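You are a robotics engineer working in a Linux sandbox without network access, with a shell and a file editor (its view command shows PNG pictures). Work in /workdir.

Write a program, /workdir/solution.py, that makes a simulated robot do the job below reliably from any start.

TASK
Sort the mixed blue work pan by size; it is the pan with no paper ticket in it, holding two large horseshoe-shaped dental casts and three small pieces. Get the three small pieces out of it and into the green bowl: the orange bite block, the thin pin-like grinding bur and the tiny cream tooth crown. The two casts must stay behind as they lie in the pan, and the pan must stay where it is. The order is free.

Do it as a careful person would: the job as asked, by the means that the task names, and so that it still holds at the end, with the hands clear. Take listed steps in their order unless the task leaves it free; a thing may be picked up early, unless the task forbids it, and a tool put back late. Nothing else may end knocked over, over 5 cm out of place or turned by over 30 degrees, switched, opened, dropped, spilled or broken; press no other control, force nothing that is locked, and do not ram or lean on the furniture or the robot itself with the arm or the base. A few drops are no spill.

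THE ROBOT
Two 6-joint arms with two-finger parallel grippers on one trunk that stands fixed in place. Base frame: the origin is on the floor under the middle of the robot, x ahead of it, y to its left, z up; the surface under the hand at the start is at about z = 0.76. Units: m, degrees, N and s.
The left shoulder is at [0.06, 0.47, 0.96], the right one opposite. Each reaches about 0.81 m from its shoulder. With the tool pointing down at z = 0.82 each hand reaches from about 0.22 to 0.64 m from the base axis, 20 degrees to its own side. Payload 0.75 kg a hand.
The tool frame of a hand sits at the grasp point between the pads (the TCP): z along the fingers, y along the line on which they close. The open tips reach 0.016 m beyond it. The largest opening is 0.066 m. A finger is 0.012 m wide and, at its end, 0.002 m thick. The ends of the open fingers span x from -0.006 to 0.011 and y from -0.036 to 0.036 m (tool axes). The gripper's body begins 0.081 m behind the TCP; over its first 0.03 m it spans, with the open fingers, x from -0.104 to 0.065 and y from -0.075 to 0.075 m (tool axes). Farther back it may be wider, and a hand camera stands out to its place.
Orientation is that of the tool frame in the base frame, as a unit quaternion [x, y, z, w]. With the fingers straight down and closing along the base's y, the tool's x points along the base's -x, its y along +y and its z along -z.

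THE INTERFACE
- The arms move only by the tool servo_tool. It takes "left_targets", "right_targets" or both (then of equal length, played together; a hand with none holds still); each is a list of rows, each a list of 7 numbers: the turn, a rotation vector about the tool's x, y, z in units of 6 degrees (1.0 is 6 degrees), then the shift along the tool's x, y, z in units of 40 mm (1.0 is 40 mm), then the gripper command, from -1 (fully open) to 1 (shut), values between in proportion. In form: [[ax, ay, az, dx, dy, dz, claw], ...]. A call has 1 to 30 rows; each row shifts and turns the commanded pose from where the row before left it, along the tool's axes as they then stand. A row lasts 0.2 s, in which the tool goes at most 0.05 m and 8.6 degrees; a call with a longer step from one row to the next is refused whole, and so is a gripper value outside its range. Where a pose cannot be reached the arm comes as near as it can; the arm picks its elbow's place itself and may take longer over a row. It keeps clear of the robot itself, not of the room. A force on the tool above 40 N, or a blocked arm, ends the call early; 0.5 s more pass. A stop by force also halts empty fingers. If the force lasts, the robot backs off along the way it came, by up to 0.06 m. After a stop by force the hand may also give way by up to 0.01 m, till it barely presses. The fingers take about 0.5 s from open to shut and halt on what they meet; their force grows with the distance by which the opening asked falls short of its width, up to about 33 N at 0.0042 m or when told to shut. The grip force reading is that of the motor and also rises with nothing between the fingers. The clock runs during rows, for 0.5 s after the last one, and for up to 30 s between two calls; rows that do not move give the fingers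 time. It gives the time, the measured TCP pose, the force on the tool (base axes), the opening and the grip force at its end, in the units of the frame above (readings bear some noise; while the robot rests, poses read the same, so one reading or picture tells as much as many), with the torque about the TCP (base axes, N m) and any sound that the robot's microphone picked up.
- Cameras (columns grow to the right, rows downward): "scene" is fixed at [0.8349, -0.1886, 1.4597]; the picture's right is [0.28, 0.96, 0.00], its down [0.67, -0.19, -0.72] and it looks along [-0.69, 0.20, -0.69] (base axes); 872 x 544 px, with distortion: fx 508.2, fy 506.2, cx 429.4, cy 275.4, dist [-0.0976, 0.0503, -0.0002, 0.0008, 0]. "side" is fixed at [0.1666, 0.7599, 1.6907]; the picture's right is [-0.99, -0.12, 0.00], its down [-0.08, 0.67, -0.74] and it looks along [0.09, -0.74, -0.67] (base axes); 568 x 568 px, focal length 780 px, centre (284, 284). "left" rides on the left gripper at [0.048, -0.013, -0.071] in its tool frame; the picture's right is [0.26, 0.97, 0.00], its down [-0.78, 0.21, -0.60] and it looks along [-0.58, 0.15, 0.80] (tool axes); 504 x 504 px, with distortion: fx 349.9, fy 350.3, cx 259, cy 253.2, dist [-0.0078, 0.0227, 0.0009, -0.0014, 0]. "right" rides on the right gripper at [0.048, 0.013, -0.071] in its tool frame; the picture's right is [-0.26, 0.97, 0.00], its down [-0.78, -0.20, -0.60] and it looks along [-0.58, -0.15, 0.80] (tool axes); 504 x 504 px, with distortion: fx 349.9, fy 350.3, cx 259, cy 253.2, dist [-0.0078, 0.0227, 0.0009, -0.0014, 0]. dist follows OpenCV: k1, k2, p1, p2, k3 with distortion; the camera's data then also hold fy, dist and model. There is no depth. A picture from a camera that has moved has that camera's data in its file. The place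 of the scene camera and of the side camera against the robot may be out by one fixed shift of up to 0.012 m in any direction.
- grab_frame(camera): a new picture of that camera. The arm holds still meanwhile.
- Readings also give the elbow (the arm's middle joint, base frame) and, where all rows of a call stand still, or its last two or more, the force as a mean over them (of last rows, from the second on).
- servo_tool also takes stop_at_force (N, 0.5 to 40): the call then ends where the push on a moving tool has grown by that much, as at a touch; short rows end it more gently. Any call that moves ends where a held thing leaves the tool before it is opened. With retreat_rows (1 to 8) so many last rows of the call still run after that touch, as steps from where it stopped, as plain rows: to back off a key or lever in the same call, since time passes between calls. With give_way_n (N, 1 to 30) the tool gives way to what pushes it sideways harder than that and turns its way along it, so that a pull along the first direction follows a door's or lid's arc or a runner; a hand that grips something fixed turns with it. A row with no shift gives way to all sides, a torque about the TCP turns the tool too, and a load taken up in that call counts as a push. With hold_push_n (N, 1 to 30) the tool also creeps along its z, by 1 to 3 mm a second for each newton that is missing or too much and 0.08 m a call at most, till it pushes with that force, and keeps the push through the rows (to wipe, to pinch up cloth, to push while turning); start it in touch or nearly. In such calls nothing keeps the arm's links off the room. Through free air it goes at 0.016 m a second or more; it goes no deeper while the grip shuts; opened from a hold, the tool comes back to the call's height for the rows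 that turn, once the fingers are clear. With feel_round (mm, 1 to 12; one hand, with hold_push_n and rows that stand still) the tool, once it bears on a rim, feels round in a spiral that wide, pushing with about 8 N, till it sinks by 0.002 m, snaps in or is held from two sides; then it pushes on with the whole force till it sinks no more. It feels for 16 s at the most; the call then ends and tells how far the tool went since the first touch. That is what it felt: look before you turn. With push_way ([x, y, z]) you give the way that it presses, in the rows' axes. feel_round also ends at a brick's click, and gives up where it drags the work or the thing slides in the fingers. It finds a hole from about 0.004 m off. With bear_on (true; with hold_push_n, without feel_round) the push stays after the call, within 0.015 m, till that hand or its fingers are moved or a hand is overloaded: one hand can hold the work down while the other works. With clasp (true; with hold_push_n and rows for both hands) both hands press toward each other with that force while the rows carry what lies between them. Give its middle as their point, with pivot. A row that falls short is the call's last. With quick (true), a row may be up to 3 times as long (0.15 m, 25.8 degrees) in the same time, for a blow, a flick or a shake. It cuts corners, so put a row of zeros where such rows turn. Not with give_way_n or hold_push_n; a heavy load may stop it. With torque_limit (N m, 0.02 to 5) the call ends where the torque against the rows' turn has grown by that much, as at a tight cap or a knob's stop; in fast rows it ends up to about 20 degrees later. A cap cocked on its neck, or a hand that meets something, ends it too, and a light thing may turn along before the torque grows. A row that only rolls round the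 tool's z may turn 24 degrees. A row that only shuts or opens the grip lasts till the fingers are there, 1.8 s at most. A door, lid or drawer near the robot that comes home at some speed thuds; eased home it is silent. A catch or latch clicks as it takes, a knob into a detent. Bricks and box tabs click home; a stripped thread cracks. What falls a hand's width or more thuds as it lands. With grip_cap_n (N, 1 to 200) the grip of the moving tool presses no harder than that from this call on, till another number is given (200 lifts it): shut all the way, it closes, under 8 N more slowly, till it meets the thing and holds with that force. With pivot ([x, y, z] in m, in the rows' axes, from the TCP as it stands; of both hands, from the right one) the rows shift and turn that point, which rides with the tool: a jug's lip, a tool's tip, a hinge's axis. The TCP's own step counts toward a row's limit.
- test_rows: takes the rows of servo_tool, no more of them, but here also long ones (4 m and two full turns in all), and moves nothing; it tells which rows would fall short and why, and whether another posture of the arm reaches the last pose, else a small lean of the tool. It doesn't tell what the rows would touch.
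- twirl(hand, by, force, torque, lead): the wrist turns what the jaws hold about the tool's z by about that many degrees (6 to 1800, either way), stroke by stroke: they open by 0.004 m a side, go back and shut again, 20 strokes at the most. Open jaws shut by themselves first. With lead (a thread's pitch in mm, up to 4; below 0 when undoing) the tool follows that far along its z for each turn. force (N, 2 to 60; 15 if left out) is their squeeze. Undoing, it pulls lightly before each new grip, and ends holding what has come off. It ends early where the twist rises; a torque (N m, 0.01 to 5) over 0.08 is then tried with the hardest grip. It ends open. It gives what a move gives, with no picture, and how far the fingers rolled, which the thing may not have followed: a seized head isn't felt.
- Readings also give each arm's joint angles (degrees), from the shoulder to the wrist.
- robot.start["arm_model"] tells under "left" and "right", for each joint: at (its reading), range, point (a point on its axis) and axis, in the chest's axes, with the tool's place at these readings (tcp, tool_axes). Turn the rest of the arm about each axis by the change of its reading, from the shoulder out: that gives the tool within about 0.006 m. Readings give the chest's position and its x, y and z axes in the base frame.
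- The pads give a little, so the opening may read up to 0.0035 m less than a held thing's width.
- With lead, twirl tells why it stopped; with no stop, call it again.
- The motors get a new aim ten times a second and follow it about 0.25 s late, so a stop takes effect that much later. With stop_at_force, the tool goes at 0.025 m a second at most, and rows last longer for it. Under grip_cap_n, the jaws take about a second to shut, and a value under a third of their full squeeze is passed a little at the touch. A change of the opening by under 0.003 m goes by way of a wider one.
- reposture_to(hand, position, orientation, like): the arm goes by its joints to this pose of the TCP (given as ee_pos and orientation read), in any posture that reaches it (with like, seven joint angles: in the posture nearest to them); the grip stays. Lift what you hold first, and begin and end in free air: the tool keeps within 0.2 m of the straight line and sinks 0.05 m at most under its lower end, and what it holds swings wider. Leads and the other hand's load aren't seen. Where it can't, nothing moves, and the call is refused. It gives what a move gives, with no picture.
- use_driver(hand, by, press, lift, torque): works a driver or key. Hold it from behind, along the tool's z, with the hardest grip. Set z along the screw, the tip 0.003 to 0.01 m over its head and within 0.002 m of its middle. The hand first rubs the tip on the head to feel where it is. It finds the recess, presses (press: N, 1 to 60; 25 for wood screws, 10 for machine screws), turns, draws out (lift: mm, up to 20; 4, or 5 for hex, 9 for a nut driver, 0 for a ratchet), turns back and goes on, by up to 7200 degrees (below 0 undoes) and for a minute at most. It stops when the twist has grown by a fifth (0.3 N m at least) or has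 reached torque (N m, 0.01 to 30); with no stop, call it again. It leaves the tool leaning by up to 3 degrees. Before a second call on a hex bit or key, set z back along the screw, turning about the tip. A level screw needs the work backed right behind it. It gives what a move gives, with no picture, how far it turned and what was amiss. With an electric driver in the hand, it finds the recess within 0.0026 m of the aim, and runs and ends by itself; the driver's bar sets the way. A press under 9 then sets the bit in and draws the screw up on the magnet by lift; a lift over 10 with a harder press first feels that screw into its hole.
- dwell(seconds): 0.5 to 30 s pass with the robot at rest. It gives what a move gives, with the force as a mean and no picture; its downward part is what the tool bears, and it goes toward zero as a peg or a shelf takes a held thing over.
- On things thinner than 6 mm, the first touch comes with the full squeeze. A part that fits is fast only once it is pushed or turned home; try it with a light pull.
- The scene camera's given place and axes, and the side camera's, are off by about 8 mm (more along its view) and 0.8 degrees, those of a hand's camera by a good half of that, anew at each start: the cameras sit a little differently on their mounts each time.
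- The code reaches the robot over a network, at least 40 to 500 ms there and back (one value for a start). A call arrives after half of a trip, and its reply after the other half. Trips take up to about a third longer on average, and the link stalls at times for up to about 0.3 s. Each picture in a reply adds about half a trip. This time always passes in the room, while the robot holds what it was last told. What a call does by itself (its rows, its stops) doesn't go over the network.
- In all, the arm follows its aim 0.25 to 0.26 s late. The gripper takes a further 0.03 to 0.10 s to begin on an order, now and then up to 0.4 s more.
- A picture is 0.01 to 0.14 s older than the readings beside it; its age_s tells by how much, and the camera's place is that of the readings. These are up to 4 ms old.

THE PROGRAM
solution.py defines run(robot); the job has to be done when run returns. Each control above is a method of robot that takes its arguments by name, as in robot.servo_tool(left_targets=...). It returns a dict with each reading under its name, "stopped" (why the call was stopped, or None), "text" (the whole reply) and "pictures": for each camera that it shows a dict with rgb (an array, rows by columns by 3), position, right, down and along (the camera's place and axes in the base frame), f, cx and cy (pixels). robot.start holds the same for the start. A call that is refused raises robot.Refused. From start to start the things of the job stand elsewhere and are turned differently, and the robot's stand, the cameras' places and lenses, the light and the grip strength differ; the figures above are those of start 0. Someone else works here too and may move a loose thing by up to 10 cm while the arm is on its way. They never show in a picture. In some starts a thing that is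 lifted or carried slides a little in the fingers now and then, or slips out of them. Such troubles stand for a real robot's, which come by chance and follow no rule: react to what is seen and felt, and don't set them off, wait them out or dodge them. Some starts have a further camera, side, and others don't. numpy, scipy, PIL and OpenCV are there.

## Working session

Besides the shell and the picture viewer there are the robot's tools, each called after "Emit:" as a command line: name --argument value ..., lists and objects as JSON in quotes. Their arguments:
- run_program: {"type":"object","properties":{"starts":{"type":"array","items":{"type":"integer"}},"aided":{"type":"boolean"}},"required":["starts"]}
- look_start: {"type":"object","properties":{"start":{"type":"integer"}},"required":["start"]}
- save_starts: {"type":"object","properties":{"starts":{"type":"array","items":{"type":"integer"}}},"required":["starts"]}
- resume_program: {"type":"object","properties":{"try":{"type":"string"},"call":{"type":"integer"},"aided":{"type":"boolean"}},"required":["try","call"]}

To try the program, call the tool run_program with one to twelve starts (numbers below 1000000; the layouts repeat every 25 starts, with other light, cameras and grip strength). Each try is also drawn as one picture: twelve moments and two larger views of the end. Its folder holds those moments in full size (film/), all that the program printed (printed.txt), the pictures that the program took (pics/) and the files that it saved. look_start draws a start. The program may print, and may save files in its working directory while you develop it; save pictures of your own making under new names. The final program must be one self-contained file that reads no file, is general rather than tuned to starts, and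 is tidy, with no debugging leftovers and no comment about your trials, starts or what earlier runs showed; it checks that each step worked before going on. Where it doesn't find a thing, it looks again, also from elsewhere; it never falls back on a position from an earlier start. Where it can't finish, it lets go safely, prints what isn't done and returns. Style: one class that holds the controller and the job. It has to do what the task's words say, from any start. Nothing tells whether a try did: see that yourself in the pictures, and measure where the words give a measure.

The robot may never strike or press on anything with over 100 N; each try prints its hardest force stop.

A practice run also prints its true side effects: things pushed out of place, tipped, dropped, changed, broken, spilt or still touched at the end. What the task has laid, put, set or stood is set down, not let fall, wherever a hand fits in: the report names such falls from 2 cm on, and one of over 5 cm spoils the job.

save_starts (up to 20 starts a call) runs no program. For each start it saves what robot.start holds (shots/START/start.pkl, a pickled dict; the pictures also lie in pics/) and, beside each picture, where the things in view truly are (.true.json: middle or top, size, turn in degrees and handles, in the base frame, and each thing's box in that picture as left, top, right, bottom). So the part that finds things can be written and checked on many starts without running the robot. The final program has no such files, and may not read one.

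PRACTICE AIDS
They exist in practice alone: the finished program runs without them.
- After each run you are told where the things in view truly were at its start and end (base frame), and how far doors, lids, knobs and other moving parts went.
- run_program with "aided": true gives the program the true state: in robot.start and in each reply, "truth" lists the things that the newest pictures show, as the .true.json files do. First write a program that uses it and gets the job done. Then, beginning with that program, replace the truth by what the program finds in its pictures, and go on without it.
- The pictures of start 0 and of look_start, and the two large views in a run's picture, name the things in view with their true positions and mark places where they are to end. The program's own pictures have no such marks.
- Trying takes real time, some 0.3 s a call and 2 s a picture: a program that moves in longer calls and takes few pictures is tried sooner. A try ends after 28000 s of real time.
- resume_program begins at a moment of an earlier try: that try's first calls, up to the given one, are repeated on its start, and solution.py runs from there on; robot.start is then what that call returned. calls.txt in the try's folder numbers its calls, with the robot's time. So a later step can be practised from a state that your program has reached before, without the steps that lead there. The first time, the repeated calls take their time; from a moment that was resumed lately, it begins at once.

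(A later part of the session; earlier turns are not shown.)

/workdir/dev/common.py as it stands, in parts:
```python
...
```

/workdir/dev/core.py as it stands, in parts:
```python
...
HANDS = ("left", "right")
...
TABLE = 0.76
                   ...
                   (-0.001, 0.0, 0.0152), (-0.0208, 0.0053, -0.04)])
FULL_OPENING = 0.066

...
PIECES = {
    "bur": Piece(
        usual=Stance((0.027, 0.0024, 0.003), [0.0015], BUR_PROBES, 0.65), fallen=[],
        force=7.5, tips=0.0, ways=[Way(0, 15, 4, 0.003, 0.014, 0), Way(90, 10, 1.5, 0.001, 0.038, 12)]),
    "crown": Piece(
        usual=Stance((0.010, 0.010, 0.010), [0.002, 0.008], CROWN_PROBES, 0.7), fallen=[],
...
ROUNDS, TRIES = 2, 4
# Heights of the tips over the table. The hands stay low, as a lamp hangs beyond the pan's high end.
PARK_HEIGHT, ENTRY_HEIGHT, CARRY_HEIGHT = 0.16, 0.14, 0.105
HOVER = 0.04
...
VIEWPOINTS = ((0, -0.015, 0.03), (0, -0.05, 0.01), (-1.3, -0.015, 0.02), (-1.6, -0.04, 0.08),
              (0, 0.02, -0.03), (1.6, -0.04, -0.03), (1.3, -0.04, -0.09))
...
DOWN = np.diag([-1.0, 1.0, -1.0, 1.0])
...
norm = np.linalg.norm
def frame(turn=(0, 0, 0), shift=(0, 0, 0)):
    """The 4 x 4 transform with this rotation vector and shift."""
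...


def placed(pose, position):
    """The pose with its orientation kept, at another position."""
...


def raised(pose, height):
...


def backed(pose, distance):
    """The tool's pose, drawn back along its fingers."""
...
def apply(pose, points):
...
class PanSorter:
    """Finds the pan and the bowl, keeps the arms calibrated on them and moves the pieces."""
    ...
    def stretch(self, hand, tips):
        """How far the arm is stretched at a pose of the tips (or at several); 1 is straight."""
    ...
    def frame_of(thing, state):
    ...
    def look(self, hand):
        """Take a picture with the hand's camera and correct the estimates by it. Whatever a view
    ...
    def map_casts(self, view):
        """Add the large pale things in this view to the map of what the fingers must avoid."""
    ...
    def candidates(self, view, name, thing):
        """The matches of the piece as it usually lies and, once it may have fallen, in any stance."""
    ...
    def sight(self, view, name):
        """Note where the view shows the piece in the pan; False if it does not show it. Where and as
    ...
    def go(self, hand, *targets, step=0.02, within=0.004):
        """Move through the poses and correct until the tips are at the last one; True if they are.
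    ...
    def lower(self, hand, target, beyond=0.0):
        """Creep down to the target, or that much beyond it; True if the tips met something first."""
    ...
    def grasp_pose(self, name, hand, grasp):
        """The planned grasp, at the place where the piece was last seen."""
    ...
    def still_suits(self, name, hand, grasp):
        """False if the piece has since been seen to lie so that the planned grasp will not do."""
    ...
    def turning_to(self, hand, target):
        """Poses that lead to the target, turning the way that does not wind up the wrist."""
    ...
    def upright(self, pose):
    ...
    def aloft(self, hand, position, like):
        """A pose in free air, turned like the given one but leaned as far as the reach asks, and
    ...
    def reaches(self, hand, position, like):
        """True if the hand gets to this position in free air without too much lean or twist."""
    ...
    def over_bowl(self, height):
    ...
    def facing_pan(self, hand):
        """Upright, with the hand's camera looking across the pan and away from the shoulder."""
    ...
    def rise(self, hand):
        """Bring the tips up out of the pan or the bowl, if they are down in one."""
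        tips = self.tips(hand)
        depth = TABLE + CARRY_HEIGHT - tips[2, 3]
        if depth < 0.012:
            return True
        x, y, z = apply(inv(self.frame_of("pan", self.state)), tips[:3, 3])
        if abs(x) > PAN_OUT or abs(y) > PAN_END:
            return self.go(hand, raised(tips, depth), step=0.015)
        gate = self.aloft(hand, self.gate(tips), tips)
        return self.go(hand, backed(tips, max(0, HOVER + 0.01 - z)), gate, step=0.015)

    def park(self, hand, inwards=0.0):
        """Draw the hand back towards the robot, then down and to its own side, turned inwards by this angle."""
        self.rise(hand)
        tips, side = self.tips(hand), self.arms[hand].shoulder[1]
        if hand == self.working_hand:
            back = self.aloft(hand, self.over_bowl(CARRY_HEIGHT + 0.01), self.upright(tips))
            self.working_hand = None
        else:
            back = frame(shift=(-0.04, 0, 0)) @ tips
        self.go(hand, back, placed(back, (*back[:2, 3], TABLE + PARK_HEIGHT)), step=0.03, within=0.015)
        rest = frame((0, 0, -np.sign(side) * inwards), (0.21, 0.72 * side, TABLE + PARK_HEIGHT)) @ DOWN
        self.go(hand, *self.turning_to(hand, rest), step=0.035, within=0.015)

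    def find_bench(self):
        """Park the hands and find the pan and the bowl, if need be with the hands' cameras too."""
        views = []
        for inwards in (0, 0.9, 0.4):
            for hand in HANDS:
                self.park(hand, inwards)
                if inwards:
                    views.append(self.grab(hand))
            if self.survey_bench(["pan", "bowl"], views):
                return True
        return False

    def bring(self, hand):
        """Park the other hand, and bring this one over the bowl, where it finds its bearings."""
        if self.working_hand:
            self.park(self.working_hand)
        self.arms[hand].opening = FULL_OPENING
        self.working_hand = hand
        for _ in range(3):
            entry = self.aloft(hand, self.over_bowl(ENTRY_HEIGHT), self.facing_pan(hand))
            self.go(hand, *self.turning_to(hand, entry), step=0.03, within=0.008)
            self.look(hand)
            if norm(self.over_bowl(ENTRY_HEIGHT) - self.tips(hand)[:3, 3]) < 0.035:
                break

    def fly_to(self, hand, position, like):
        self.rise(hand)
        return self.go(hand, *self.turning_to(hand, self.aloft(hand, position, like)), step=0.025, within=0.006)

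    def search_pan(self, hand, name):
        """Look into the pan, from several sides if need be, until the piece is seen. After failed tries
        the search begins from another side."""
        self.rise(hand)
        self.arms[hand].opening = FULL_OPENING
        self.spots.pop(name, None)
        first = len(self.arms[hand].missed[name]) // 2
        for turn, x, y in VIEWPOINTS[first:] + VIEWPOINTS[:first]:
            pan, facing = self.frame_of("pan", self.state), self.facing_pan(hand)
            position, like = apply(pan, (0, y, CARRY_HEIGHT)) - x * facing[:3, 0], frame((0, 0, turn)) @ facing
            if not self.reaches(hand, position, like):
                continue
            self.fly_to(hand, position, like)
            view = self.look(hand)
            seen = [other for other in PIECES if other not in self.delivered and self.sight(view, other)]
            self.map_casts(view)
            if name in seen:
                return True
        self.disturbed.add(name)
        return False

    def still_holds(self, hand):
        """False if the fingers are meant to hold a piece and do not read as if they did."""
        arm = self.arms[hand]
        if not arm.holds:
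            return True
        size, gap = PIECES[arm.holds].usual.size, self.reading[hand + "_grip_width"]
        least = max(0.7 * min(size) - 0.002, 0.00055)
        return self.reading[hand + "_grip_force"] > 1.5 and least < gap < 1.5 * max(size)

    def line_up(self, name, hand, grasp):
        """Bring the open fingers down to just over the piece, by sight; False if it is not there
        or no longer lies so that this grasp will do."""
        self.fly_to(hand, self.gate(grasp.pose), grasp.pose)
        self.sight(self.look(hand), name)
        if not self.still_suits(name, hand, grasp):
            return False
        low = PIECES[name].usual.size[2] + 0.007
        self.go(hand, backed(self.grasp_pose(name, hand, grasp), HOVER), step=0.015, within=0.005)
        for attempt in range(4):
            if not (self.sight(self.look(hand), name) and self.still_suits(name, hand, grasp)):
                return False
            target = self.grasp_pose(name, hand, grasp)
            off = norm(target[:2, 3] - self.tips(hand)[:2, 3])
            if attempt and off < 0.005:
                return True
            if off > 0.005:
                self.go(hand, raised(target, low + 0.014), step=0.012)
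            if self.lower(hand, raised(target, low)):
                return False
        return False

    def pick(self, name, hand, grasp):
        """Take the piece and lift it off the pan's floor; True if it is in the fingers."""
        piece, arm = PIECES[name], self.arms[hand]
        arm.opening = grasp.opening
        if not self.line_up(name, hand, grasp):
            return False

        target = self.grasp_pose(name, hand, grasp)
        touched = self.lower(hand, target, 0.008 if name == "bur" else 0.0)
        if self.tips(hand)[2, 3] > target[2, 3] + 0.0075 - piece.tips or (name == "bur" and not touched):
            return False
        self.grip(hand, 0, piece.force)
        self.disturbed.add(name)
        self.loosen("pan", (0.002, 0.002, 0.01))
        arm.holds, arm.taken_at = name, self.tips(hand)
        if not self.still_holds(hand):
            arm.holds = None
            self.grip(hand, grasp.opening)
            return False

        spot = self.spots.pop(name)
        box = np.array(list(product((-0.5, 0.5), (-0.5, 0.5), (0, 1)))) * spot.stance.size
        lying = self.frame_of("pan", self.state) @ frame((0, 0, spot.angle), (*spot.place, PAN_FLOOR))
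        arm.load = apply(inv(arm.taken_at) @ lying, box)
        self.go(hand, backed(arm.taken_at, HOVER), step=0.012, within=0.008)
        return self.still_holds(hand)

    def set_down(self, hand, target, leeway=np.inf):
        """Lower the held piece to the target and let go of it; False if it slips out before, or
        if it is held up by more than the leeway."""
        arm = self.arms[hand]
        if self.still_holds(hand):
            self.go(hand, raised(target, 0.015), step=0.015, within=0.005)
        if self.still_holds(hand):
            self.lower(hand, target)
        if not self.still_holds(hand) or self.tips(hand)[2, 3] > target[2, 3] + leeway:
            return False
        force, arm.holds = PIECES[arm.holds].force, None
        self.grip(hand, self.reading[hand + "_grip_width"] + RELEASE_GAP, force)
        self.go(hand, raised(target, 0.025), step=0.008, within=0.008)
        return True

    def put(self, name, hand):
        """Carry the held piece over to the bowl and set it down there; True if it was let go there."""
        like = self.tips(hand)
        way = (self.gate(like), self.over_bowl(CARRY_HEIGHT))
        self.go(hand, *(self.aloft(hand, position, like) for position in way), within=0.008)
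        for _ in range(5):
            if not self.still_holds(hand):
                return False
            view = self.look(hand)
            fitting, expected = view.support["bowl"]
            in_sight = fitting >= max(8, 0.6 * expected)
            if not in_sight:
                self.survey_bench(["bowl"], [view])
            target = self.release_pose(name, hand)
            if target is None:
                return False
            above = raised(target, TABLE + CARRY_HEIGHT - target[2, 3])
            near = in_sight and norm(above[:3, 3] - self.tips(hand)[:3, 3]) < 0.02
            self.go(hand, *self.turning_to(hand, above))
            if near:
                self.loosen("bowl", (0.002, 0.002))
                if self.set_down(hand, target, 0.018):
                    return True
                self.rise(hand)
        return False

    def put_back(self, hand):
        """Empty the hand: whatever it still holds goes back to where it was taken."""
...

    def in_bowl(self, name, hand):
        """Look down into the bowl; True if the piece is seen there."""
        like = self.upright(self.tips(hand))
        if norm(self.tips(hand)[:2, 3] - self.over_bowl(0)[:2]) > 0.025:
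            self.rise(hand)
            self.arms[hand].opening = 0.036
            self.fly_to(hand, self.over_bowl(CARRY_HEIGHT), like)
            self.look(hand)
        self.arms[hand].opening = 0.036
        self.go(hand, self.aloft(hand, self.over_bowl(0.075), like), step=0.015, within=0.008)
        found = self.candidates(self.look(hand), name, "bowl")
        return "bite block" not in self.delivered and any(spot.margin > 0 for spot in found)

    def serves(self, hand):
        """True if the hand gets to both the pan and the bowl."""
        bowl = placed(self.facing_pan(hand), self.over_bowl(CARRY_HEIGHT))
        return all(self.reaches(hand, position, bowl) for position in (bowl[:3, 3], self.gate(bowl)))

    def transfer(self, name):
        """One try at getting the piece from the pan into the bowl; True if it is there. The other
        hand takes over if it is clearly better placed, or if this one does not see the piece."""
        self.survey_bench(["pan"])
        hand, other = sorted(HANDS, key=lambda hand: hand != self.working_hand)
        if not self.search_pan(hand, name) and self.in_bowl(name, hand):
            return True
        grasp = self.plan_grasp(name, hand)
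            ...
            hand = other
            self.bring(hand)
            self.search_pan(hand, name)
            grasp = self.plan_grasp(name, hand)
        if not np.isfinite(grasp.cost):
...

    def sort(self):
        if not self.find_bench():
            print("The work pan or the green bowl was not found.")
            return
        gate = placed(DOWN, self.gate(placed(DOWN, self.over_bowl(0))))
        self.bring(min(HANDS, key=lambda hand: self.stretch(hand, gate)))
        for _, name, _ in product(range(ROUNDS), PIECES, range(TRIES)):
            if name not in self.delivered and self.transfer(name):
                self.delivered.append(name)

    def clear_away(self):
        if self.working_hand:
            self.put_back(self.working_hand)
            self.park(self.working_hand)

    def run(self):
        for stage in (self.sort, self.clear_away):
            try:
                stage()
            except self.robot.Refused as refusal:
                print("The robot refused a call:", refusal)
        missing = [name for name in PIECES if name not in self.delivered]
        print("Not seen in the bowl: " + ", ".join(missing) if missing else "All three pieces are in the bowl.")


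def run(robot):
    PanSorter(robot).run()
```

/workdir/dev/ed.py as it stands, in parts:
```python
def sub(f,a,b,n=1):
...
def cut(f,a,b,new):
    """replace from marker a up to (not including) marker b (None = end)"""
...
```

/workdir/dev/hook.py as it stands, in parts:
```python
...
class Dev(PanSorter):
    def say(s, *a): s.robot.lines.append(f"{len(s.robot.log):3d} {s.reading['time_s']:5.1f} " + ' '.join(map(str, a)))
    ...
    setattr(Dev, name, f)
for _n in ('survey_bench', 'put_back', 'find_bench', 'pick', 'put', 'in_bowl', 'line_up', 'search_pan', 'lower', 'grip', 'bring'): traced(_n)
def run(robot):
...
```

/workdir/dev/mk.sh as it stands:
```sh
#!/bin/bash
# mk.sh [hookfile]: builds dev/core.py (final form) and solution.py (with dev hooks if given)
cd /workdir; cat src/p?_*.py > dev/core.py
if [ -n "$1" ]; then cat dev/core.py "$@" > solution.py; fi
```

```bash
cd /workdir; export OMP_NUM_THREADS=1; cat dev/bowls.py; python dev/bowls.py 021; grep -n -B12 -A25 "STOP" runs/021_start104/trace.txt | cut -c1-170; python dev/lampchk.py runs/021_start10[01469]
```

```text
# bowls.py prefix: the in-bowl looks of each run, laid flat
import sys; sys.path.insert(0,'dev')
from rep import *
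import glob,os
cols=[]
for r in sorted(glob.glob(f'runs/{sys.argv[1]}*')):
    run=os.path.basename(r); ims=[]
    for j,i,v,S,e in views(run):
        if 'in_bowl' in e['stack']:
            im=np.ascontiguousarray(crop(j.plan_view(v,'bowl',.004),np.zeros(2),.045,1)); cv2.putText(im,f'{run[9:]}#{i}',(2,14),0,.5,(255,255,255),1); ims.append(im)
    ims=ims[-3:]; cols.append(np.vstack(ims+[ims[0]*0]*(3-len(ims))))
cv2.imwrite('dev/m1.png',np.hstack(cols))
134- 96 259.4   cr l z29.2 ask [-0.3 -0.0 -1.7] got [ 0.2 -0.0 -0.7] F [ 0  0  6] w 0.0453
135- 97 260.7   cr l z28.2 ask [-0.0 -0.0 -1.5] got [ 0.1 -0.2 -1.0] F [ 4 -4  5] w 0.0453
136- 98 262.0   cr l z23.2 ask [-0.5  0.1 -1.5] got [-1.6  0.5 -4.9] F [-10  11   3] w 0.0453
137- 98 262.0 LOWER left -> False 
138- 99 262.0   look {'pan': (47, 47), 'bowl': (0, 0)}
139- 99 262.0   sight bite block True [ 0.5  2.3] m0.92 h12 err None
140- 99 262.0 LINE_UP bite block left -> True 
141-100 270.4   cr l z19.3 ask [ 0.3 -0.3 -9.2] got [ 0.2 -0.0 -4.0] F [ 2 -2  6] w 0.0453
142-101 271.7   cr l z10.6 ask [ 0.2 -0.2 -6.8] got [-0.1  0.3 -8.7] F [-7  8  6] w 0.0453
143-102 272.9   cr l z5.9 ask [ 0.2 -0.4 -1.6] got [-0.7  0.7 -4.7] F [-16  18   4] w 0.0453
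144-102 272.9 LOWER left 0.0 -> False 
145-103 275.9 GRIP left -> None 0.0253 16.4
146:104 275.9 STOP stopped in row 6 (left hand): the held thing left the tool; the commanded pose is now the measured one
147-104 278.9   mv l pick/go z40.6 err [-1.9  2.6 -4.1] rot0.9 F [ 8 -8  1] w 0.0003
148-104 278.9 PICK bite block left -> False 
149-104 278.9 PUT_BACK left -> None 
150-106 278.9   locate pan True [ 0.0  0.0  0.0] cpu 4.8
151-106 278.9 SURVEY_BENCH ['pan'] -> True 
152-107 287.9   mv l search_pan/rise/go z107.5 err [-0.4  1.3  0.6] rot0.2 F [ 0  0 -8] w 0.0003
153-108 292.1   mv l search_pan/fly_to/go z111.6 err [-0.4 -1.6  5.0] rot0.8 F [-18  22  -4] w 0.066
154-109 292.1   look {'pan': (29, 29), 'bowl': (0, 0)}
155-109 292.1   sight bite block True [-5.3 12.2] m0.91 h12 err None
156-109 292.1 SEARCH_PAN left bite block -> True 
157-109 292.1   plan bite block left 0.046 0.0 [ 83.0  10.0   0.0] cost 2.2 room 15 st 0.906
158-109 292.1   plan bite block right 0.046 0.0 [ 83.0 -10.0   2.0] cost 1.1 room 12 st 0.919
159-110 314.2   mv l pick/line_up/fly_to/go z107.7 err [-0.5 -0.2  0.2] rot0.0 F [ 20 -24   0] w 0.0463
160-111 314.2   look {'pan': (36, 41), 'bowl': (0, 0)}
161-111 314.2   sight bite block True [-5.1 14.1] m0.89 h12 err None
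162-112 320.7   mv l pick/line_up/go z48.6 err [-0.7  2.4  3.2] rot0.5 F [ 4 -5  7] w 0.0463
163-113 320.7   look {'pan': (0, 0), 'bowl': (0, 0)}
164-113 320.7   sight bite block True [-5.1 13.6] m0.89 h12 err None
165-114 326.4   mv l pick/line_up/go z37.9 err [ 1.1 -0.5 -1.1] rot0.1 F [-16  21   2] w 0.0463
166-115 327.6   cr l z33.0 ask [-0.8  0.3 -6.5] got [-0.9  0.5 -5.0] F [-13  15   2] w 0.0463
167-116 328.9   cr l z29.8 ask [-0.1 -0.0 -3.6] got [ 0.4 -0.1 -3.1] F [-12  15   4] w 0.0463
168-117 330.2   cr l z27.1 ask [-0.4 -0.0 -1.7] got [ 0.5 -0.5 -2.7] F [-18  20   1] w 0.0463
169-118 331.5   cr l z26.7 ask [-0.8  0.3 -1.5] got [-0.1  0.0 -0.4] F [-10  13   4] w 0.0463
170-119 332.8   cr l z24.4 ask [-0.7  0.3 -1.5] got [-1.3  0.1 -2.3] F [-16  20   2] w 0.0463
171-119 332.8 LOWER left -> False 
021_start100 {'l:search_pan': (53, 60), 'l:pick': (48, 80), 'l:put': (58, 81)}
021_start101 {'l:search_pan': (47, 49), 'l:pick': (29, 68), 'l:put': (51, 69)}
021_start104 {'l:search_pan': (30, 107), 'l:pick': (21, 54), 'l:put': (35, 128)}
021_start106 {'l:search_pan': (39, 11), 'l:pick': (27, 70), 'l:put': (43, 106)}
021_start109 {'l:search_pan': (38, 47), 'l:pick': (29, 51), 'l:put': (39, 67)}
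```

View /workdir/dev/m1.png

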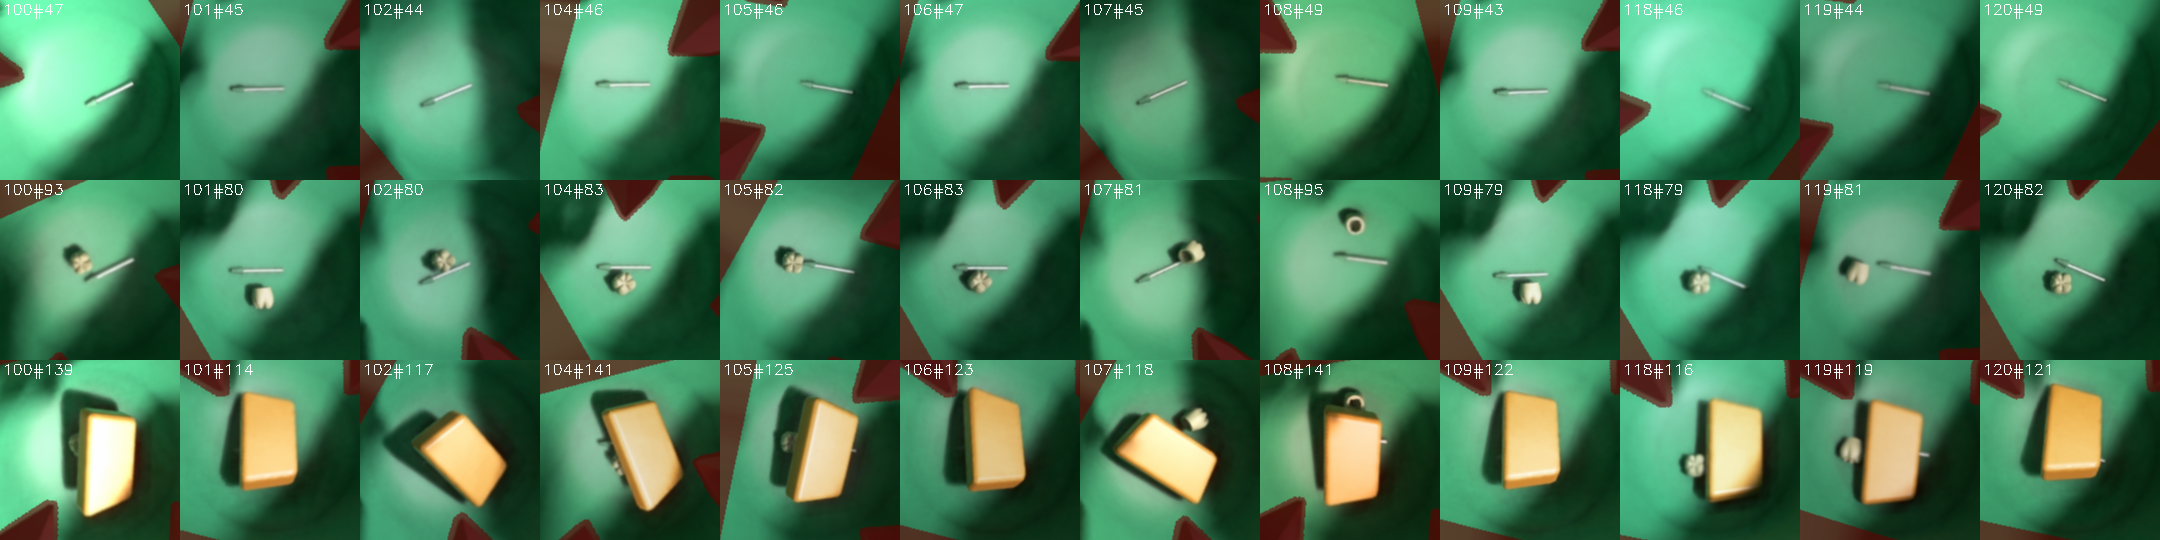

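```bash
cd /workdir; cat > dev/short.py <<'E'
import sys,re,glob,collections,numpy as np
c=collections.defaultdict(list); reps=collections.Counter()
for f in sorted(sum([glob.glob(f'runs/{p}*/trace.txt') for p in sys.argv[1:]],[])):
    L=[l for l in open(f)]; n=0
    for i,l in enumerate(L):
        m=re.search(r' mv (\w) (\S+) z(\S+) err \[(.*?)\]',l)
        if not m: continue
        n+=1; nx=re.search(r' mv (\w) (\S+) ',L[i+1]) if i+1<len(L) else None
        if nx and nx.group(1,2)==m.group(1,2): continue
        e=np.linalg.norm([float(x) for x in re.findall(r'-?\d+\.\d',m.group(4))]); c[m.group(2)].append(e)
        if e>8 and 'park' not in m.group(2) or n>=5 and 'park' not in m.group(2): print(f[5:-10],n,l.strip()[:130])
        n=0
for k,v in c.items(): print(k,len(v),np.round(max(v),1))
E
python dev/short.py 015 016 017 018 019 020 021
```

```text
015_start53 4 164 315.7   mv l in_bowl/go z96.7 err [11.3 -4.4 21.7] rot2.8 F [ 12   7  29] w 0.0632
015_start53 1 165 317.2   mv l in_bowl/go z96.4 err [11.5 -4.5 21.4] rot2.9 F [ 0 -2 -1] w 0.0654
015_start53 1 183 357.0   mv l in_bowl/fly_to/go z128.6 err [ 40.9  12.0  23.6] rot4.4 F [34 -4 -1] w 0.0654
015_start53 2 185 360.7   mv l in_bowl/fly_to/go z111.8 err [ 45.3  21.8   6.8] rot4.7 F [ 36   4   1] w 0.0657
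015_start53 2 187 364.8   mv l in_bowl/fly_to/go z110.9 err [ 44.3  22.5   5.9] rot4.4 F [ 32  14   6] w 0.0657
015_start53 1 188 366.4   mv l in_bowl/go z108.5 err [ 47.3  21.4  33.5] rot3.4 F [ 1 -4 -1] w 0.0655
015_start53 1 189 368.9   mv l in_bowl/go z110.2 err [ 47.0  10.7  35.2] rot6.2 F [ 1  0 -2] w 0.0655
015_start53 1 190 371.4   mv l in_bowl/go z105.9 err [ 46.5  14.6  30.9] rot5.4 F [ 2  3 -1] w 0.0654
015_start53 2 192 376.0   mv l in_bowl/go z105.1 err [ 45.4  14.0  30.1] rot5.7 F [ 26  19  22] w 0.0649
015_start53 5 221 430.9   mv l in_bowl/fly_to/go z108.2 err [ 6.0 -6.1  3.2] rot2.3 F [  2 -12  -6] w 0.0654
015_start53 5 226 436.7   mv l in_bowl/go z86.0 err [ 2.7 -3.0 11.0] rot3.0 F [-3  7  7] w 0.0653
015_start53 5 271 516.1   mv r put/go z120.5 err [ 74.4 -34.2  15.5] rot3.0 F [-1 -3 -7] w 0.0265
016_start53 5 46  85.3   mv r search_pan/rise/go z110.5 err [ 0.7  0.2  3.8] rot0.6 F [ 5  5  7] w 0.0142
017_start66 1 40  78.8   mv r pick/go z36.2 err [-4.5 -3.5 -7.6] rot1.7 F [ 1  0 -6] w 0.0
018_start81 1 83 158.4   mv l pick/go z18.4 err [  0.1  -1.6 -26.7] rot0.6 F [ 3 -4  6] w 0.0001
018_start81 1 214 407.3   mv l pick/go z32.9 err [ -3.0   3.8 -11.2] rot1.5 F [ 0  1 -9] w 0.0
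020_start82 1 132 307.4   mv r put/go z104.9 err [ 5.4 -7.3 -0.1] rot0.6 F [ -9 -10  -1] w 0.0002
020_start84 1 202 492.9   mv r put/go z113.0 err [ 93.9 -56.0   5.0] rot0.4 F [-18 -15  -1] w 0.0001
find_bench/park/go 98 7.8
bring/go 84 7.8
search_pan/fly_to/go 545 6.0
pick/line_up/fly_to/go 246 5.9
pick/line_up/go 421 4.9
pick/go 252 26.7
put/go 307 109.4
put/set_down/go 254 7.6
in_bowl/go 159 61.8
search_pan/rise/go 172 4.0
clear_away/park/rise/go 44 3.7
clear_away/park/go 49 7.2
bring/park/go 31 7.1
in_bowl/fly_to/go 30 50.7
bring/park/rise/go 10 3.2
go 140 7.8
```

```bash
cd /workdir; export OMP_NUM_THREADS=1; cat > /tmp/e.py <<'E'
import sys; sys.path.insert(0,'dev')
from ed import *
f='src/p5_job.py'
sub(f,'''if they are down in one."""''','''if they are down in one; True if they are out."""''')
cut(f,'    def park(self','    def find_bench','''    def park(self, hand, inwards=0.0):
        """Draw the hand back towards the robot, then down and to its own side, turned inwards by
        this angle; True if it is there."""
        if not self.rise(hand):
            return False
        tips, side = self.tips(hand), self.arms[hand].shoulder[1]
        if hand == self.working_hand:
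            back = self.aloft(hand, self.over_bowl(CARRY_HEIGHT + 0.01), self.upright(tips))
        else:
            back = frame(shift=(-0.04, 0, 0)) @ tips
        rest = frame((0, 0, -np.sign(side) * inwards), (0.21, 0.72 * side, TABLE + PARK_HEIGHT)) @ DOWN
        return (self.go(hand, back, placed(back, (*back[:2, 3], TABLE + PARK_HEIGHT)), step=0.03, within=0.015)
                and self.go(hand, *self.turning_to(hand, rest), step=0.035, within=0.015))

''')
sub(f,'''                self.park(hand, inwards)
                if inwards:
''','''                if self.park(hand, inwards) and inwards:
''')
cut(f,'    def bring(self','    def still_holds','''    def bring(self, hand):
        """Park the other hand, and bring this one over the bowl, where it finds its bearings; True if
        it is there."""
        if self.working_hand and not self.park(self.working_hand):
            return False
        self.arms[hand].opening = FULL_OPENING
        self.working_hand = hand
        for _ in range(3):
            entry = self.aloft(hand, self.over_bowl(ENTRY_HEIGHT), self.facing_pan(hand))
            self.go(hand, *self.turning_to(hand, entry), step=0.03, within=0.008)
            self.look(hand)
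            if norm(self.over_bowl(ENTRY_HEIGHT) - self.tips(hand)[:3, 3]) < 0.035:
                return True
        return False

    def fly_to(self, hand, position, like):
        """Rise, and go through free air to the position, turned like the given pose; True if it is there."""
        return (self.rise(hand)
                and self.go(hand, *self.turning_to(hand, self.aloft(hand, position, like)), step=0.025, within=0.006))

    def search_pan(self, hand, name):
        """Look into the pan, from several sides if need be; True once the piece is seen. After failed
        tries the search begins from another side."""
        self.spots.pop(name, None)
        if not self.rise(hand):
            return False
        self.arms[hand].opening = FULL_OPENING
        first = len(self.arms[hand].missed[name]) // 2
        for turn, x, y in VIEWPOINTS[first:] + VIEWPOINTS[:first]:
            pan, facing = self.frame_of("pan", self.state), self.facing_pan(hand)
            position, like = apply(pan, (0, y, CARRY_HEIGHT)) - x * facing[:3, 0], frame((0, 0, turn)) @ facing
            if not (self.reaches(hand, position, like) and self.fly_to(hand, position, like)):
                continue
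            view = self.look(hand)
            seen = [other for other in PIECES if other not in self.delivered and self.sight(view, other)]
            self.map_casts(view)
            if name in seen:
                return True
        self.disturbed.add(name)
        return False

''')
sub(f,'''        self.fly_to(hand, self.gate(grasp.pose), grasp.pose)
        self.sight(self.look(hand), name)
        if not self.still_suits(name, hand, grasp):
            return False
        low = PIECES[name].usual.size[2] + 0.007
        self.go(hand, backed(self.grasp_pose(name, hand, grasp), HOVER), step=0.015, within=0.005)
''','''        if not self.fly_to(hand, self.gate(grasp.pose), grasp.pose):
            return False
        self.sight(self.look(hand), name)
        hover = backed(self.grasp_pose(name, hand, grasp), HOVER)
        if not (self.still_suits(name, hand, grasp) and self.go(hand, hover, step=0.015, within=0.005)):
            return False
        low = PIECES[name].usual.size[2] + 0.007
''')
sub(f,'''            if off > 0.005:
                self.go(hand, raised(target, low + 0.014), step=0.012)
''','''            if off > 0.005 and not self.go(hand, raised(target, low + 0.014), step=0.012):
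                return False
''')
sub(f,'''        self.go(hand, backed(arm.taken_at, HOVER), step=0.012, within=0.008)
        return self.still_holds(hand)
''','''        return self.go(hand, backed(arm.taken_at, HOVER), step=0.012, within=0.008)
''')
sub(f,'''        if self.still_holds(hand):
            self.go(hand, raised(target, 0.015), step=0.015, within=0.005)
        if self.still_holds(hand):
            self.lower(hand, target)
''','''        if self.still_holds(hand) and self.go(hand, raised(target, 0.015), step=0.015, within=0.005):
            self.lower(hand, target)
''')
sub(f,'''        self.go(hand, *(self.aloft(hand, position, like) for position in way), within=0.008)
        for _ in range(5):
''','''        if not self.go(hand, *(self.aloft(hand, position, like) for position in way), within=0.008):
            return False
        for _ in range(5):
''')
sub(f,'''            self.go(hand, *self.turning_to(hand, above))
            if near:
''','''            if self.go(hand, *self.turning_to(hand, above)) and near:
''')
cut(f,'    def in_bowl(self','    def serves','''    def in_bowl(self, name, hand):
        """Look down into the bowl; True if the piece is seen there. Once the block lies in it, whose
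        edges look like a small piece, nothing counts as seen."""
        like = self.upright(self.tips(hand))
        if norm(self.tips(hand)[:2, 3] - self.over_bowl(0)[:2]) > 0.025:
            if not self.fly_to(hand, self.over_bowl(CARRY_HEIGHT), like):
                return False
            self.look(hand)
        self.arms[hand].opening = BOWL_OPENING
        self.go(hand, self.aloft(hand, self.over_bowl(PEEK_HEIGHT), like), step=0.015, within=0.008)
        found = self.candidates(self.look(hand), name, "bowl")
        return "bite block" not in self.delivered and any(spot.margin > 0 for spot in found)

''')
sub(f,'''            self.bring(hand)
            self.search_pan(hand, name)
            grasp''','''            if not (self.bring(hand) and self.search_pan(hand, name)):
                return False
            grasp''')
cut(f,'    def sort(self','\ndef run(robot)','''    def sort(self):
        """Move the pieces over, the smallest first; one that will not come is tried again after the others."""
        if not self.find_bench():
            print("The work pan or the green bowl was not found.")
            return
        gate = placed(DOWN, self.gate(placed(DOWN, self.over_bowl(0))))
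        if not self.bring(min(HANDS, key=lambda hand: self.stretch(hand, gate))):
            print("The hand did not get to the bowl.")
            return
        for _, name, _ in product(range(ROUNDS), PIECES, range(TRIES)):
            if name not in self.delivered and self.transfer(name):
                self.delivered.append(name)

    def clear_away(self):
        """Leave the working hand empty and away from the pan and the bowl."""
        hand = self.working_hand
        if hand:
            self.put_back(hand)
            if not any(self.park(hand) for _ in range(TRIES)):
                print(f"The {hand} hand did not get clear.")

    def run(self):
        for stage in (self.sort, self.clear_away):
            try:
                stage()
            except (self.robot.Refused, np.linalg.LinAlgError) as reason:
                print("Stopped early:", reason)
        missing = [name for name in PIECES if name not in self.delivered]
        print("Not put into the bowl: " + ", ".join(missing) if missing else "All three pieces are in the bowl.")

''')
f='src/p0_head.py'
sub(f,'PARK_HEIGHT, ENTRY_HEIGHT, CARRY_HEIGHT = 0.16, 0.14, 0.105','PARK_HEIGHT, ENTRY_HEIGHT, CARRY_HEIGHT, PEEK_HEIGHT = 0.16, 0.14, 0.105, 0.075')
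sub(f,'FULL_OPENING = 0.066','FULL_OPENING, BOWL_OPENING = 0.066, 0.036')
sub('dev/hook.py',"for _n in ('survey_bench',","""def _go(s, hand, *a, **k):
    r = PanSorter.go(s, hand, *a, **k)
    if not r: s.say('GO False', hand)
    return r
Dev.go = _go
for _n in ('survey_bench',""")
E
python /tmp/e.py; dev/mk.sh; awk 'length>120{print FILENAME": "FNR}' dev/core.py; python -m pyflakes dev/core.py 2>&1 | head; cat > dev/unused.py <<'E'
import ast,re,sys
s=open(sys.argv[1]).read(); t=ast.parse(s)
names=set()
for n in ast.walk(t):
    if isinstance(n,ast.FunctionDef): names.add(n.name)
    if isinstance(n,ast.Name) and isinstance(n.ctx,ast.Store): names.add(n.id)
    if isinstance(n,ast.Attribute) and isinstance(n.ctx,ast.Store): names.add(n.attr)
    if isinstance(n,ast.keyword) and n.arg: names.add(n.arg)
print([n for n in names if len(re.findall(r'\b'+n+r'\b',s))<2])
for f in ast.walk(t):
    if isinstance(f,ast.FunctionDef):
        st={n.id for n in ast.walk(f) if isinstance(n,ast.Name) and isinstance(n.ctx,ast.Store)}|{a.arg for a in f.args.args}
        ld={n.id for n in ast.walk(f) if isinstance(n,ast.Name) and isinstance(n.ctx,ast.Load)}
        if st-ld-{'_'}: print(f.name,st-ld-{'_'})
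print('no doc:',[f.name for f in ast.walk(t) if isinstance(f,ast.FunctionDef) and not ast.get_docstring(f)])
E
python dev/unused.py dev/core.py; wc dev/core.py
```

```text
python3.13: No module named pyflakes
['grip_cap_n', 'endpoint', 'initial', 'borderValue', 'constant_values', '__init__', 'default']
outline_scores {'score'}
no doc: ['raised', 'turn_of', 'apply', 'unit', 'wrapped', 'disc', 'pan_wall_height', 'run', 'shifted', '__init__', 'make_arm', 'read_pose', 'read_joints', 'given_pose', 'frame_of', 'grab', 'reset', 'yaw_of', 'upright', 'over_bowl', 'run', 'offsets', 'score', 'climb', 'fitted', 'distance']
 1404  9092 75185 dev/core.py
```

```bash
cd /workdir; cp -r src dev/src_v8; cat dev/hook_slip2.py; dev/mk.sh dev/hook.py dev/hook_slip2.py
```

```text
# ---- practice: let the block go three times on its way, as if it had slipped out ----
def send(s, hand, rows, **kw):
    st = [f.name for f in traceback.extract_stack()]; a = s.arms[hand]
    rng = s.__dict__.setdefault('srng', np.random.default_rng(int(abs(s.robot.start['left_ee_pos'][0]) * 1e4) + 1)); done = s.__dict__.setdefault('dropped', [])
    if a.holds == 'bite block' and len(done) < 3 and 'put' in st and 'move' in st and len(rows) > 3:
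        done.append(1); k = int(rng.integers(1, max(2, .6 * len(rows))))
        PanSorter.send(s, hand, rows[:k]); w = s.reading[hand + '_grip_width']; t = s.tips(hand)[:3, 3]
        a.opening = w + rng.uniform(.004, .01); PanSorter.send(s, hand, [rows[k]] ); a.opening = 0; PanSorter.send(s, hand, [np.zeros(6)] * 5)
        s.say('FAKESLIP False', apply(inv(s.frame_of('pan', s.state)), t) * 1e3)
        return PanSorter.send(s, hand, rows[k + 1:])
    return PanSorter.send(s, hand, rows, **kw)
Dev.send = send
NSHOW = 0
```

Emit:
run_program --starts '[61,77,84,85]' --aided true

```text
start 61: the program ran to its end; ended at 375 s after 204 calls; force stops 0; side effects: none; picture: runs/022_start61/film.png
truly, at the start (base frame, m): bite block middle [0.406, 0.04, 0.769], turned -90.0 degrees; green mixing bowl middle [0.262, 0.08, 0.803], turned -90.0 degrees; grinding bur middle [0.392, 0.095, 0.764], turned -90.0 degrees; porcelain crown middle [0.405, 0.14, 0.768], turned -90.0 degrees; dental cast middle [0.375, -0.079, 0.777], turned 61.0 degrees; dental cast middle [0.439, -0.025, 0.777], turned -79.0 degrees; lamp head middle [0.423, 0.24, 1.257], turned to -0.0 degrees (shut 0.0, open 35.0); lamp button middle [0.407, 0.2, 1.302], slid to -0.0 (shut 0.0, open 0.003); blue work pan middle [0.405, 0.04, 0.797], turned 0.0 degrees; paper tissue middle [0.545, -0.042, 0.768]; blue spatula middle [0.558, -0.055, 0.771], turned 26.0 degrees; lid middle [0.509, 0.272, 0.82], turned -115.0 degrees; paper tissue middle [0.57, -0.058, 0.769]; glass slab middle [0.572, -0.048, 0.763], turned -97.0 degrees; syringe plunger middle [0.468, 0.235, 0.767], slid to -0.0 (shut 0.0, open 0.045); locking tweezers leaf middle [0.468, -0.255, 0.768], turned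 to 4.5 degrees (shut 0.0, open 4.0)
truly, at the end (base frame, m): bite block middle [0.263, 0.08, 0.773], turned -112.0 degrees; green mixing bowl middle [0.262, 0.08, 0.803], turned -90.0 degrees; grinding bur middle [0.257, 0.079, 0.765], turned -90.0 degrees; porcelain crown middle [0.287, 0.074, 0.769], turned -107.0 degrees; dental cast middle [0.375, -0.076, 0.777], turned 61.0 degrees; dental cast middle [0.439, -0.022, 0.777], turned -79.0 degrees; pink flask lid middle [0.388, -0.543, 0.975], turned -90.0 degrees; pink flask middle [0.388, -0.543, 0.866], turned -90.0 degrees; powder jar lid middle [0.488, -0.344, 0.84], turned to 128.0 degrees (shut 0.0, open 170.0); glaze syringe middle [0.466, 0.313, 0.767], turned 91.0 degrees; tweezers slide lock middle [0.467, -0.315, 0.765], slid to 0.0 (shut 0.0, open 0.08); orange lid middle [0.497, -0.463, 0.889], turned -90.0 degrees; locking tweezers leaf middle [0.468, -0.255, 0.768], turned to 4.5 degrees (shut 0.0, open 4.0); powder spoon middle [0.508, -0.324, 0.819], turned -81.0 degrees; locking tweezers middle [0.464, -0.252, 0.761], turned 89.0 degrees; ceramic-tipped tweezers leaf middle [0.485, 0.312, 0.767], turned to 4.5 degrees (shut 0.0, open 4.0)
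truly, parts that move: lamp head turns from 0 (shut) to 35 (open) degrees: -0 at the start, -0 to -0 on the way, -0 at the end; lamp button slides from 0 (shut) to 3 (open) mm: -0 at the start, -0 to -0 on the way, -0 at the end; syringe plunger slides from 0 (shut) to 45 (open) mm: -0 at the start, -0 to -0 on the way, -0 at the end; locking tweezers leaf turns from 0 (shut) to 4 (open) degrees: 4.5 at the start, 4.5 to 4.5 on the way, 4.5 at the end; ceramic-tipped tweezers leaf turns from 0 (shut) to 4 (open) degrees: 4.5 at the start, 4.5 to 4.5 on the way, 4.5 at the end; powder jar lid turns from 0 (shut) to 170 (open) degrees: 128 at the start, 128 to 128 on the way, 128 at the end; tweezers slide lock slides from 0 (shut) to 80 (open) mm: 0 at the start, 0 to 0 on the way, 0 at the end
All three pieces are in the bowl.
t 374.6 calls 204 []

start 77: the program ran to its end; ended at 423 s after 205 calls; force stops 0; side effects: none; picture: runs/022_start77/film.png
truly, at the start (base frame, m): bite block middle [0.386, -0.33, 0.769], turned -135.0 degrees; green mixing bowl middle [0.313, -0.199, 0.803], turned -135.0 degrees; grinding bur middle [0.415, -0.281, 0.764], turned -135.0 degrees; porcelain crown middle [0.456, -0.258, 0.768], turned -135.0 degrees; dental cast middle [0.28, -0.391, 0.777], turned 16.0 degrees; dental cast middle [0.363, -0.399, 0.777], turned -124.0 degrees; stirring stick middle [0.356, -0.62, 0.82], turned -46.0 degrees; stirring stick middle [0.347, -0.629, 0.819], turned -43.0 degrees; blue spatula middle [0.426, -0.504, 0.771], turned -19.0 degrees; paper tissue middle [0.427, -0.486, 0.768]; paper tissue middle [0.433, -0.514, 0.769]; powder jar lid middle [0.173, -0.659, 0.84], turned to 128.0 degrees (shut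 0.0, open 170.0); glass slab middle [0.441, -0.509, 0.763], turned -142.0 degrees; powder spoon middle [0.201, -0.659, 0.819], turned -126.0 degrees; red rinse bowl middle [0.334, -0.663, 0.789], turned -135.0 degrees; lamp button middle [0.5, -0.217, 1.302], slid to -0.0 (shut 0.0, open 0.003)
truly, at the end (base frame, m): bite block middle [0.313, -0.203, 0.777], turned -137.0 degrees; green mixing bowl middle [0.313, -0.199, 0.803], turned -135.0 degrees; dental cast middle [0.277, -0.394, 0.777], turned 16.0 degrees; dental cast middle [0.361, -0.402, 0.777], turned -124.0 degrees; blue work pan middle [0.382, -0.332, 0.797], turned -45.0 degrees; locking tweezers leaf middle [0.222, -0.581, 0.768], turned to 4.5 degrees (shut 0.0, open 4.0); locking tweezers middle [0.221, -0.577, 0.761], turned 44.0 degrees; blue spatula middle [0.426, -0.504, 0.771], turned -19.0 degrees; paper tissue middle [0.427, -0.486, 0.768]; paper tissue middle [0.433, -0.514, 0.769]; glass slab middle [0.441, -0.509, 0.763], turned -142.0 degrees; stirring stick middle [0.356, -0.62, 0.82], turned -46.0 degrees; tweezers slide lock middle [0.178, -0.623, 0.765], slid to 0.0 (shut 0.0, open 0.08); stirring stick middle [0.347, -0.629, 0.819], turned -43.0 degrees; powder jar lid middle [0.173, -0.659, 0.84], turned to 128.0 degrees (shut 0.0, open 170.0); powder spoon middle [0.201, -0.659, 0.819], turned -126.0 degrees
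truly, parts that move: powder jar lid turns from 0 (shut) to 170 (open) degrees: 128 at the start, 128 to 128 on the way, 128 at the end; lamp button slides from 0 (shut) to 3 (open) mm: -0 at the start, -0 to -0 on the way, -0 at the end; locking tweezers leaf turns from 0 (shut) to 4 (open) degrees: 4.5 at the start, 4.5 to 4.5 on the way, 4.5 at the end; tweezers slide lock slides from 0 (shut) to 80 (open) mm: 0 at the start, 0 to 0 on the way, 0 at the end; syringe plunger slides from 0 (shut) to 45 (open) mm: -0 at the start, -0 to -0 on the way, -0 at the end; ceramic-tipped tweezers leaf turns from 0 (shut) to 4 (open) degrees: 4.5 at the start, 4.5 to 4.5 on the way, 4.5 at the end
All three pieces are in the bowl.
t 423.0 calls 205 []

start 84: the program ran to its end; ended at 450 s after 213 calls; force stops 0; side effects: none; picture: runs/022_start84/film.png
truly, at the start (base frame, m): bite block middle [0.406, -0.01, 0.769], turned -90.0 degrees; green mixing bowl middle [0.262, 0.03, 0.803], turned -90.0 degrees; grinding bur middle [0.392, 0.045, 0.764], turned -90.0 degrees; porcelain crown middle [0.405, 0.09, 0.768], turned -90.0 degrees; dental cast middle [0.375, -0.129, 0.777], turned 61.0 degrees; dental cast middle [0.439, -0.075, 0.777], turned -79.0 degrees; lamp head middle [0.423, 0.19, 1.257], turned to -0.0 degrees (shut 0.0, open 35.0); blue work pan middle [0.405, -0.01, 0.797], turned 0.0 degrees; paper tissue middle [0.545, -0.092, 0.768]; blue spatula middle [0.558, -0.105, 0.771], turned 26.0 degrees; paper tissue middle [0.57, -0.107, 0.769]; glass slab middle [0.572, -0.098, 0.763], turned -97.0 degrees; stirring stick middle [0.59, -0.237, 0.82], turned -1.0 degrees; stirring stick middle [0.59, -0.249, 0.819],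 turned 2.0 degrees; locking tweezers leaf middle [0.468, -0.305, 0.768], turned to 4.5 degrees (shut 0.0, open 4.0); stain brush middle [0.583, 0.078, 0.783], turned -14.0 degrees
truly, at the end (base frame, m): bite block middle [0.27, 0.025, 0.775], turned -112.0 degrees; green mixing bowl middle [0.262, 0.03, 0.803], turned -90.0 degrees; dental cast middle [0.375, -0.131, 0.777], turned 61.0 degrees; dental cast middle [0.44, -0.078, 0.777], turned -79.0 degrees; powder jar lid middle [0.488, -0.394, 0.84], turned to 128.0 degrees (shut 0.0, open 170.0); locking tweezers leaf middle [0.468, -0.305, 0.768], turned to 4.5 degrees (shut 0.0, open 4.0); tweezers slide lock middle [0.467, -0.364, 0.765], slid to 0.0 (shut 0.0, open 0.08); locking tweezers middle [0.464, -0.302, 0.761], turned 89.0 degrees; pink flask lid middle [0.388, -0.593, 0.975], turned -90.0 degrees; glaze syringe middle [0.466, 0.263, 0.767], turned 92.0 degrees; powder spoon middle [0.508, -0.374, 0.819], turned -81.0 degrees; pink flask middle [0.388, -0.593, 0.866], turned -90.0 degrees; porcelain powder jar middle [0.506, -0.36, 0.79], turned -160.0 degrees; ceramic-tipped tweezers leaf middle [0.485, 0.262, 0.767], turned to 4.5 degrees (shut 0.0, open 4.0); orange lid middle [0.497, -0.513, 0.889], turned -90.0 degrees; lid middle [0.509, 0.222, 0.82], turned -115.0 degrees
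truly, parts that move: lamp head turns from 0 (shut) to 35 (open) degrees: -0 at the start, -0 to -0 on the way, -0 at the end; locking tweezers leaf turns from 0 (shut) to 4 (open) degrees: 4.5 at the start, 4.5 to 4.5 on the way, 4.5 at the end; syringe plunger slides from 0 (shut) to 45 (open) mm: -0 at the start, -0 to -0 on the way, -0 at the end; ceramic-tipped tweezers leaf turns from 0 (shut) to 4 (open) degrees: 4.5 at the start, 4.5 to 4.5 on the way, 4.5 at the end; powder jar lid turns from 0 (shut) to 170 (open) degrees: 128 at the start, 128 to 128 on the way, 128 at the end; tweezers slide lock slides from 0 (shut) to 80 (open) mm: 0 at the start, 0 to 0 on the way, 0 at the end
All three pieces are in the bowl.
t 450.1 calls 213 []

start 85: the program ran to its end; ended at 565 s after 245 calls; force stops 0; side effects: none; picture: runs/022_start85/film.png
truly, at the start (base frame, m): bite block middle [0.456, -0.01, 0.769], turned -90.0 degrees; green mixing bowl middle [0.312, 0.03, 0.803], turned -90.0 degrees; grinding bur middle [0.442, 0.045, 0.764], turned -90.0 degrees; porcelain crown middle [0.455, 0.09, 0.768], turned -90.0 degrees; dental cast middle [0.425, -0.129, 0.777], turned 61.0 degrees; dental cast middle [0.489, -0.075, 0.777], turned -79.0 degrees; lamp head middle [0.473, 0.19, 1.257], turned to -0.0 degrees (shut 0.0, open 35.0); lamp button middle [0.457, 0.15, 1.302], slid to -0.0 (shut 0.0, open 0.003); lid middle [0.559, 0.222, 0.82], turned -115.0 degrees; syringe plunger middle [0.518, 0.185, 0.767], slid to -0.0 (shut 0.0, open 0.045); glaze syringe middle [0.516, 0.263, 0.767], turned 91.0 degrees; blue work pan middle [0.455, -0.01, 0.797], turned 0.0 degrees; thinner bottle middle [0.559, 0.222, 0.792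], turned -115.0 degrees; ceramic-tipped tweezers leaf middle [0.535, 0.262, 0.767], turned to 4.5 degrees (shut 0.0, open 4.0); syringe cap middle [0.514, 0.314, 0.767], turned 91.0 degrees; ceramic-tipped tweezers middle [0.539, 0.258, 0.761], turned -90.0 degrees
truly, at the end (base frame, m): bite block middle [0.31, 0.024, 0.777], turned 169.0 degrees; green mixing bowl middle [0.312, 0.03, 0.803], turned -90.0 degrees; porcelain crown middle [0.307, 0.035, 0.769], turned -90.0 degrees; dental cast middle [0.424, -0.135, 0.777], turned 61.0 degrees; dental cast middle [0.488, -0.081, 0.777], turned -79.0 degrees; powder jar lid middle [0.538, -0.394, 0.84], turned to 128.0 degrees (shut 0.0, open 170.0); syringe cap middle [0.514, 0.314, 0.767], turned 91.0 degrees; pink flask middle [0.438, -0.593, 0.866], turned -90.0 degrees; tweezers slide lock middle [0.517, -0.365, 0.765], slid to 0.0 (shut 0.0, open 0.08); locking tweezers leaf middle [0.518, -0.305, 0.768], turned to 4.5 degrees (shut 0.0, open 4.0); glaze syringe middle [0.516, 0.263, 0.767], turned 91.0 degrees; locking tweezers middle [0.514, -0.302, 0.761], turned 89.0 degrees; powder spoon middle [0.558, -0.374, 0.819], turned -81.0 degrees; ceramic-tipped tweezers leaf middle [0.535, 0.262, 0.767], turned to 4.5 degrees (shut 0.0, open 4.0); ceramic-tipped tweezers middle [0.539, 0.258, 0.761], turned -90.0 degrees; stone die middle [0.533, 0.449, 0.773], turned -70.0 degrees
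truly, parts that move: lamp head turns from 0 (shut) to 35 (open) degrees: -0 at the start, -0 to -0 on the way, -0 at the end; lamp button slides from 0 (shut) to 3 (open) mm: -0 at the start, -0 to -0 on the way, -0 at the end; syringe plunger slides from 0 (shut) to 45 (open) mm: -0 at the start, -0 to -0 on the way, -0 at the end; ceramic-tipped tweezers leaf turns from 0 (shut) to 4 (open) degrees: 4.5 at the start, 4.5 to 4.5 on the way, 4.5 at the end; locking tweezers leaf turns from 0 (shut) to 4 (open) degrees: 4.5 at the start, 4.5 to 4.5 on the way, 4.5 at the end; powder jar lid turns from 0 (shut) to 170 (open) degrees: 128 at the start, 128 to 128 on the way, 128 at the end; tweezers slide lock slides from 0 (shut) to 80 (open) mm: 0 at the start, 0 to 0 on the way, 0 at the end
All three pieces are in the bowl.
t 564.4 calls 245 []
```

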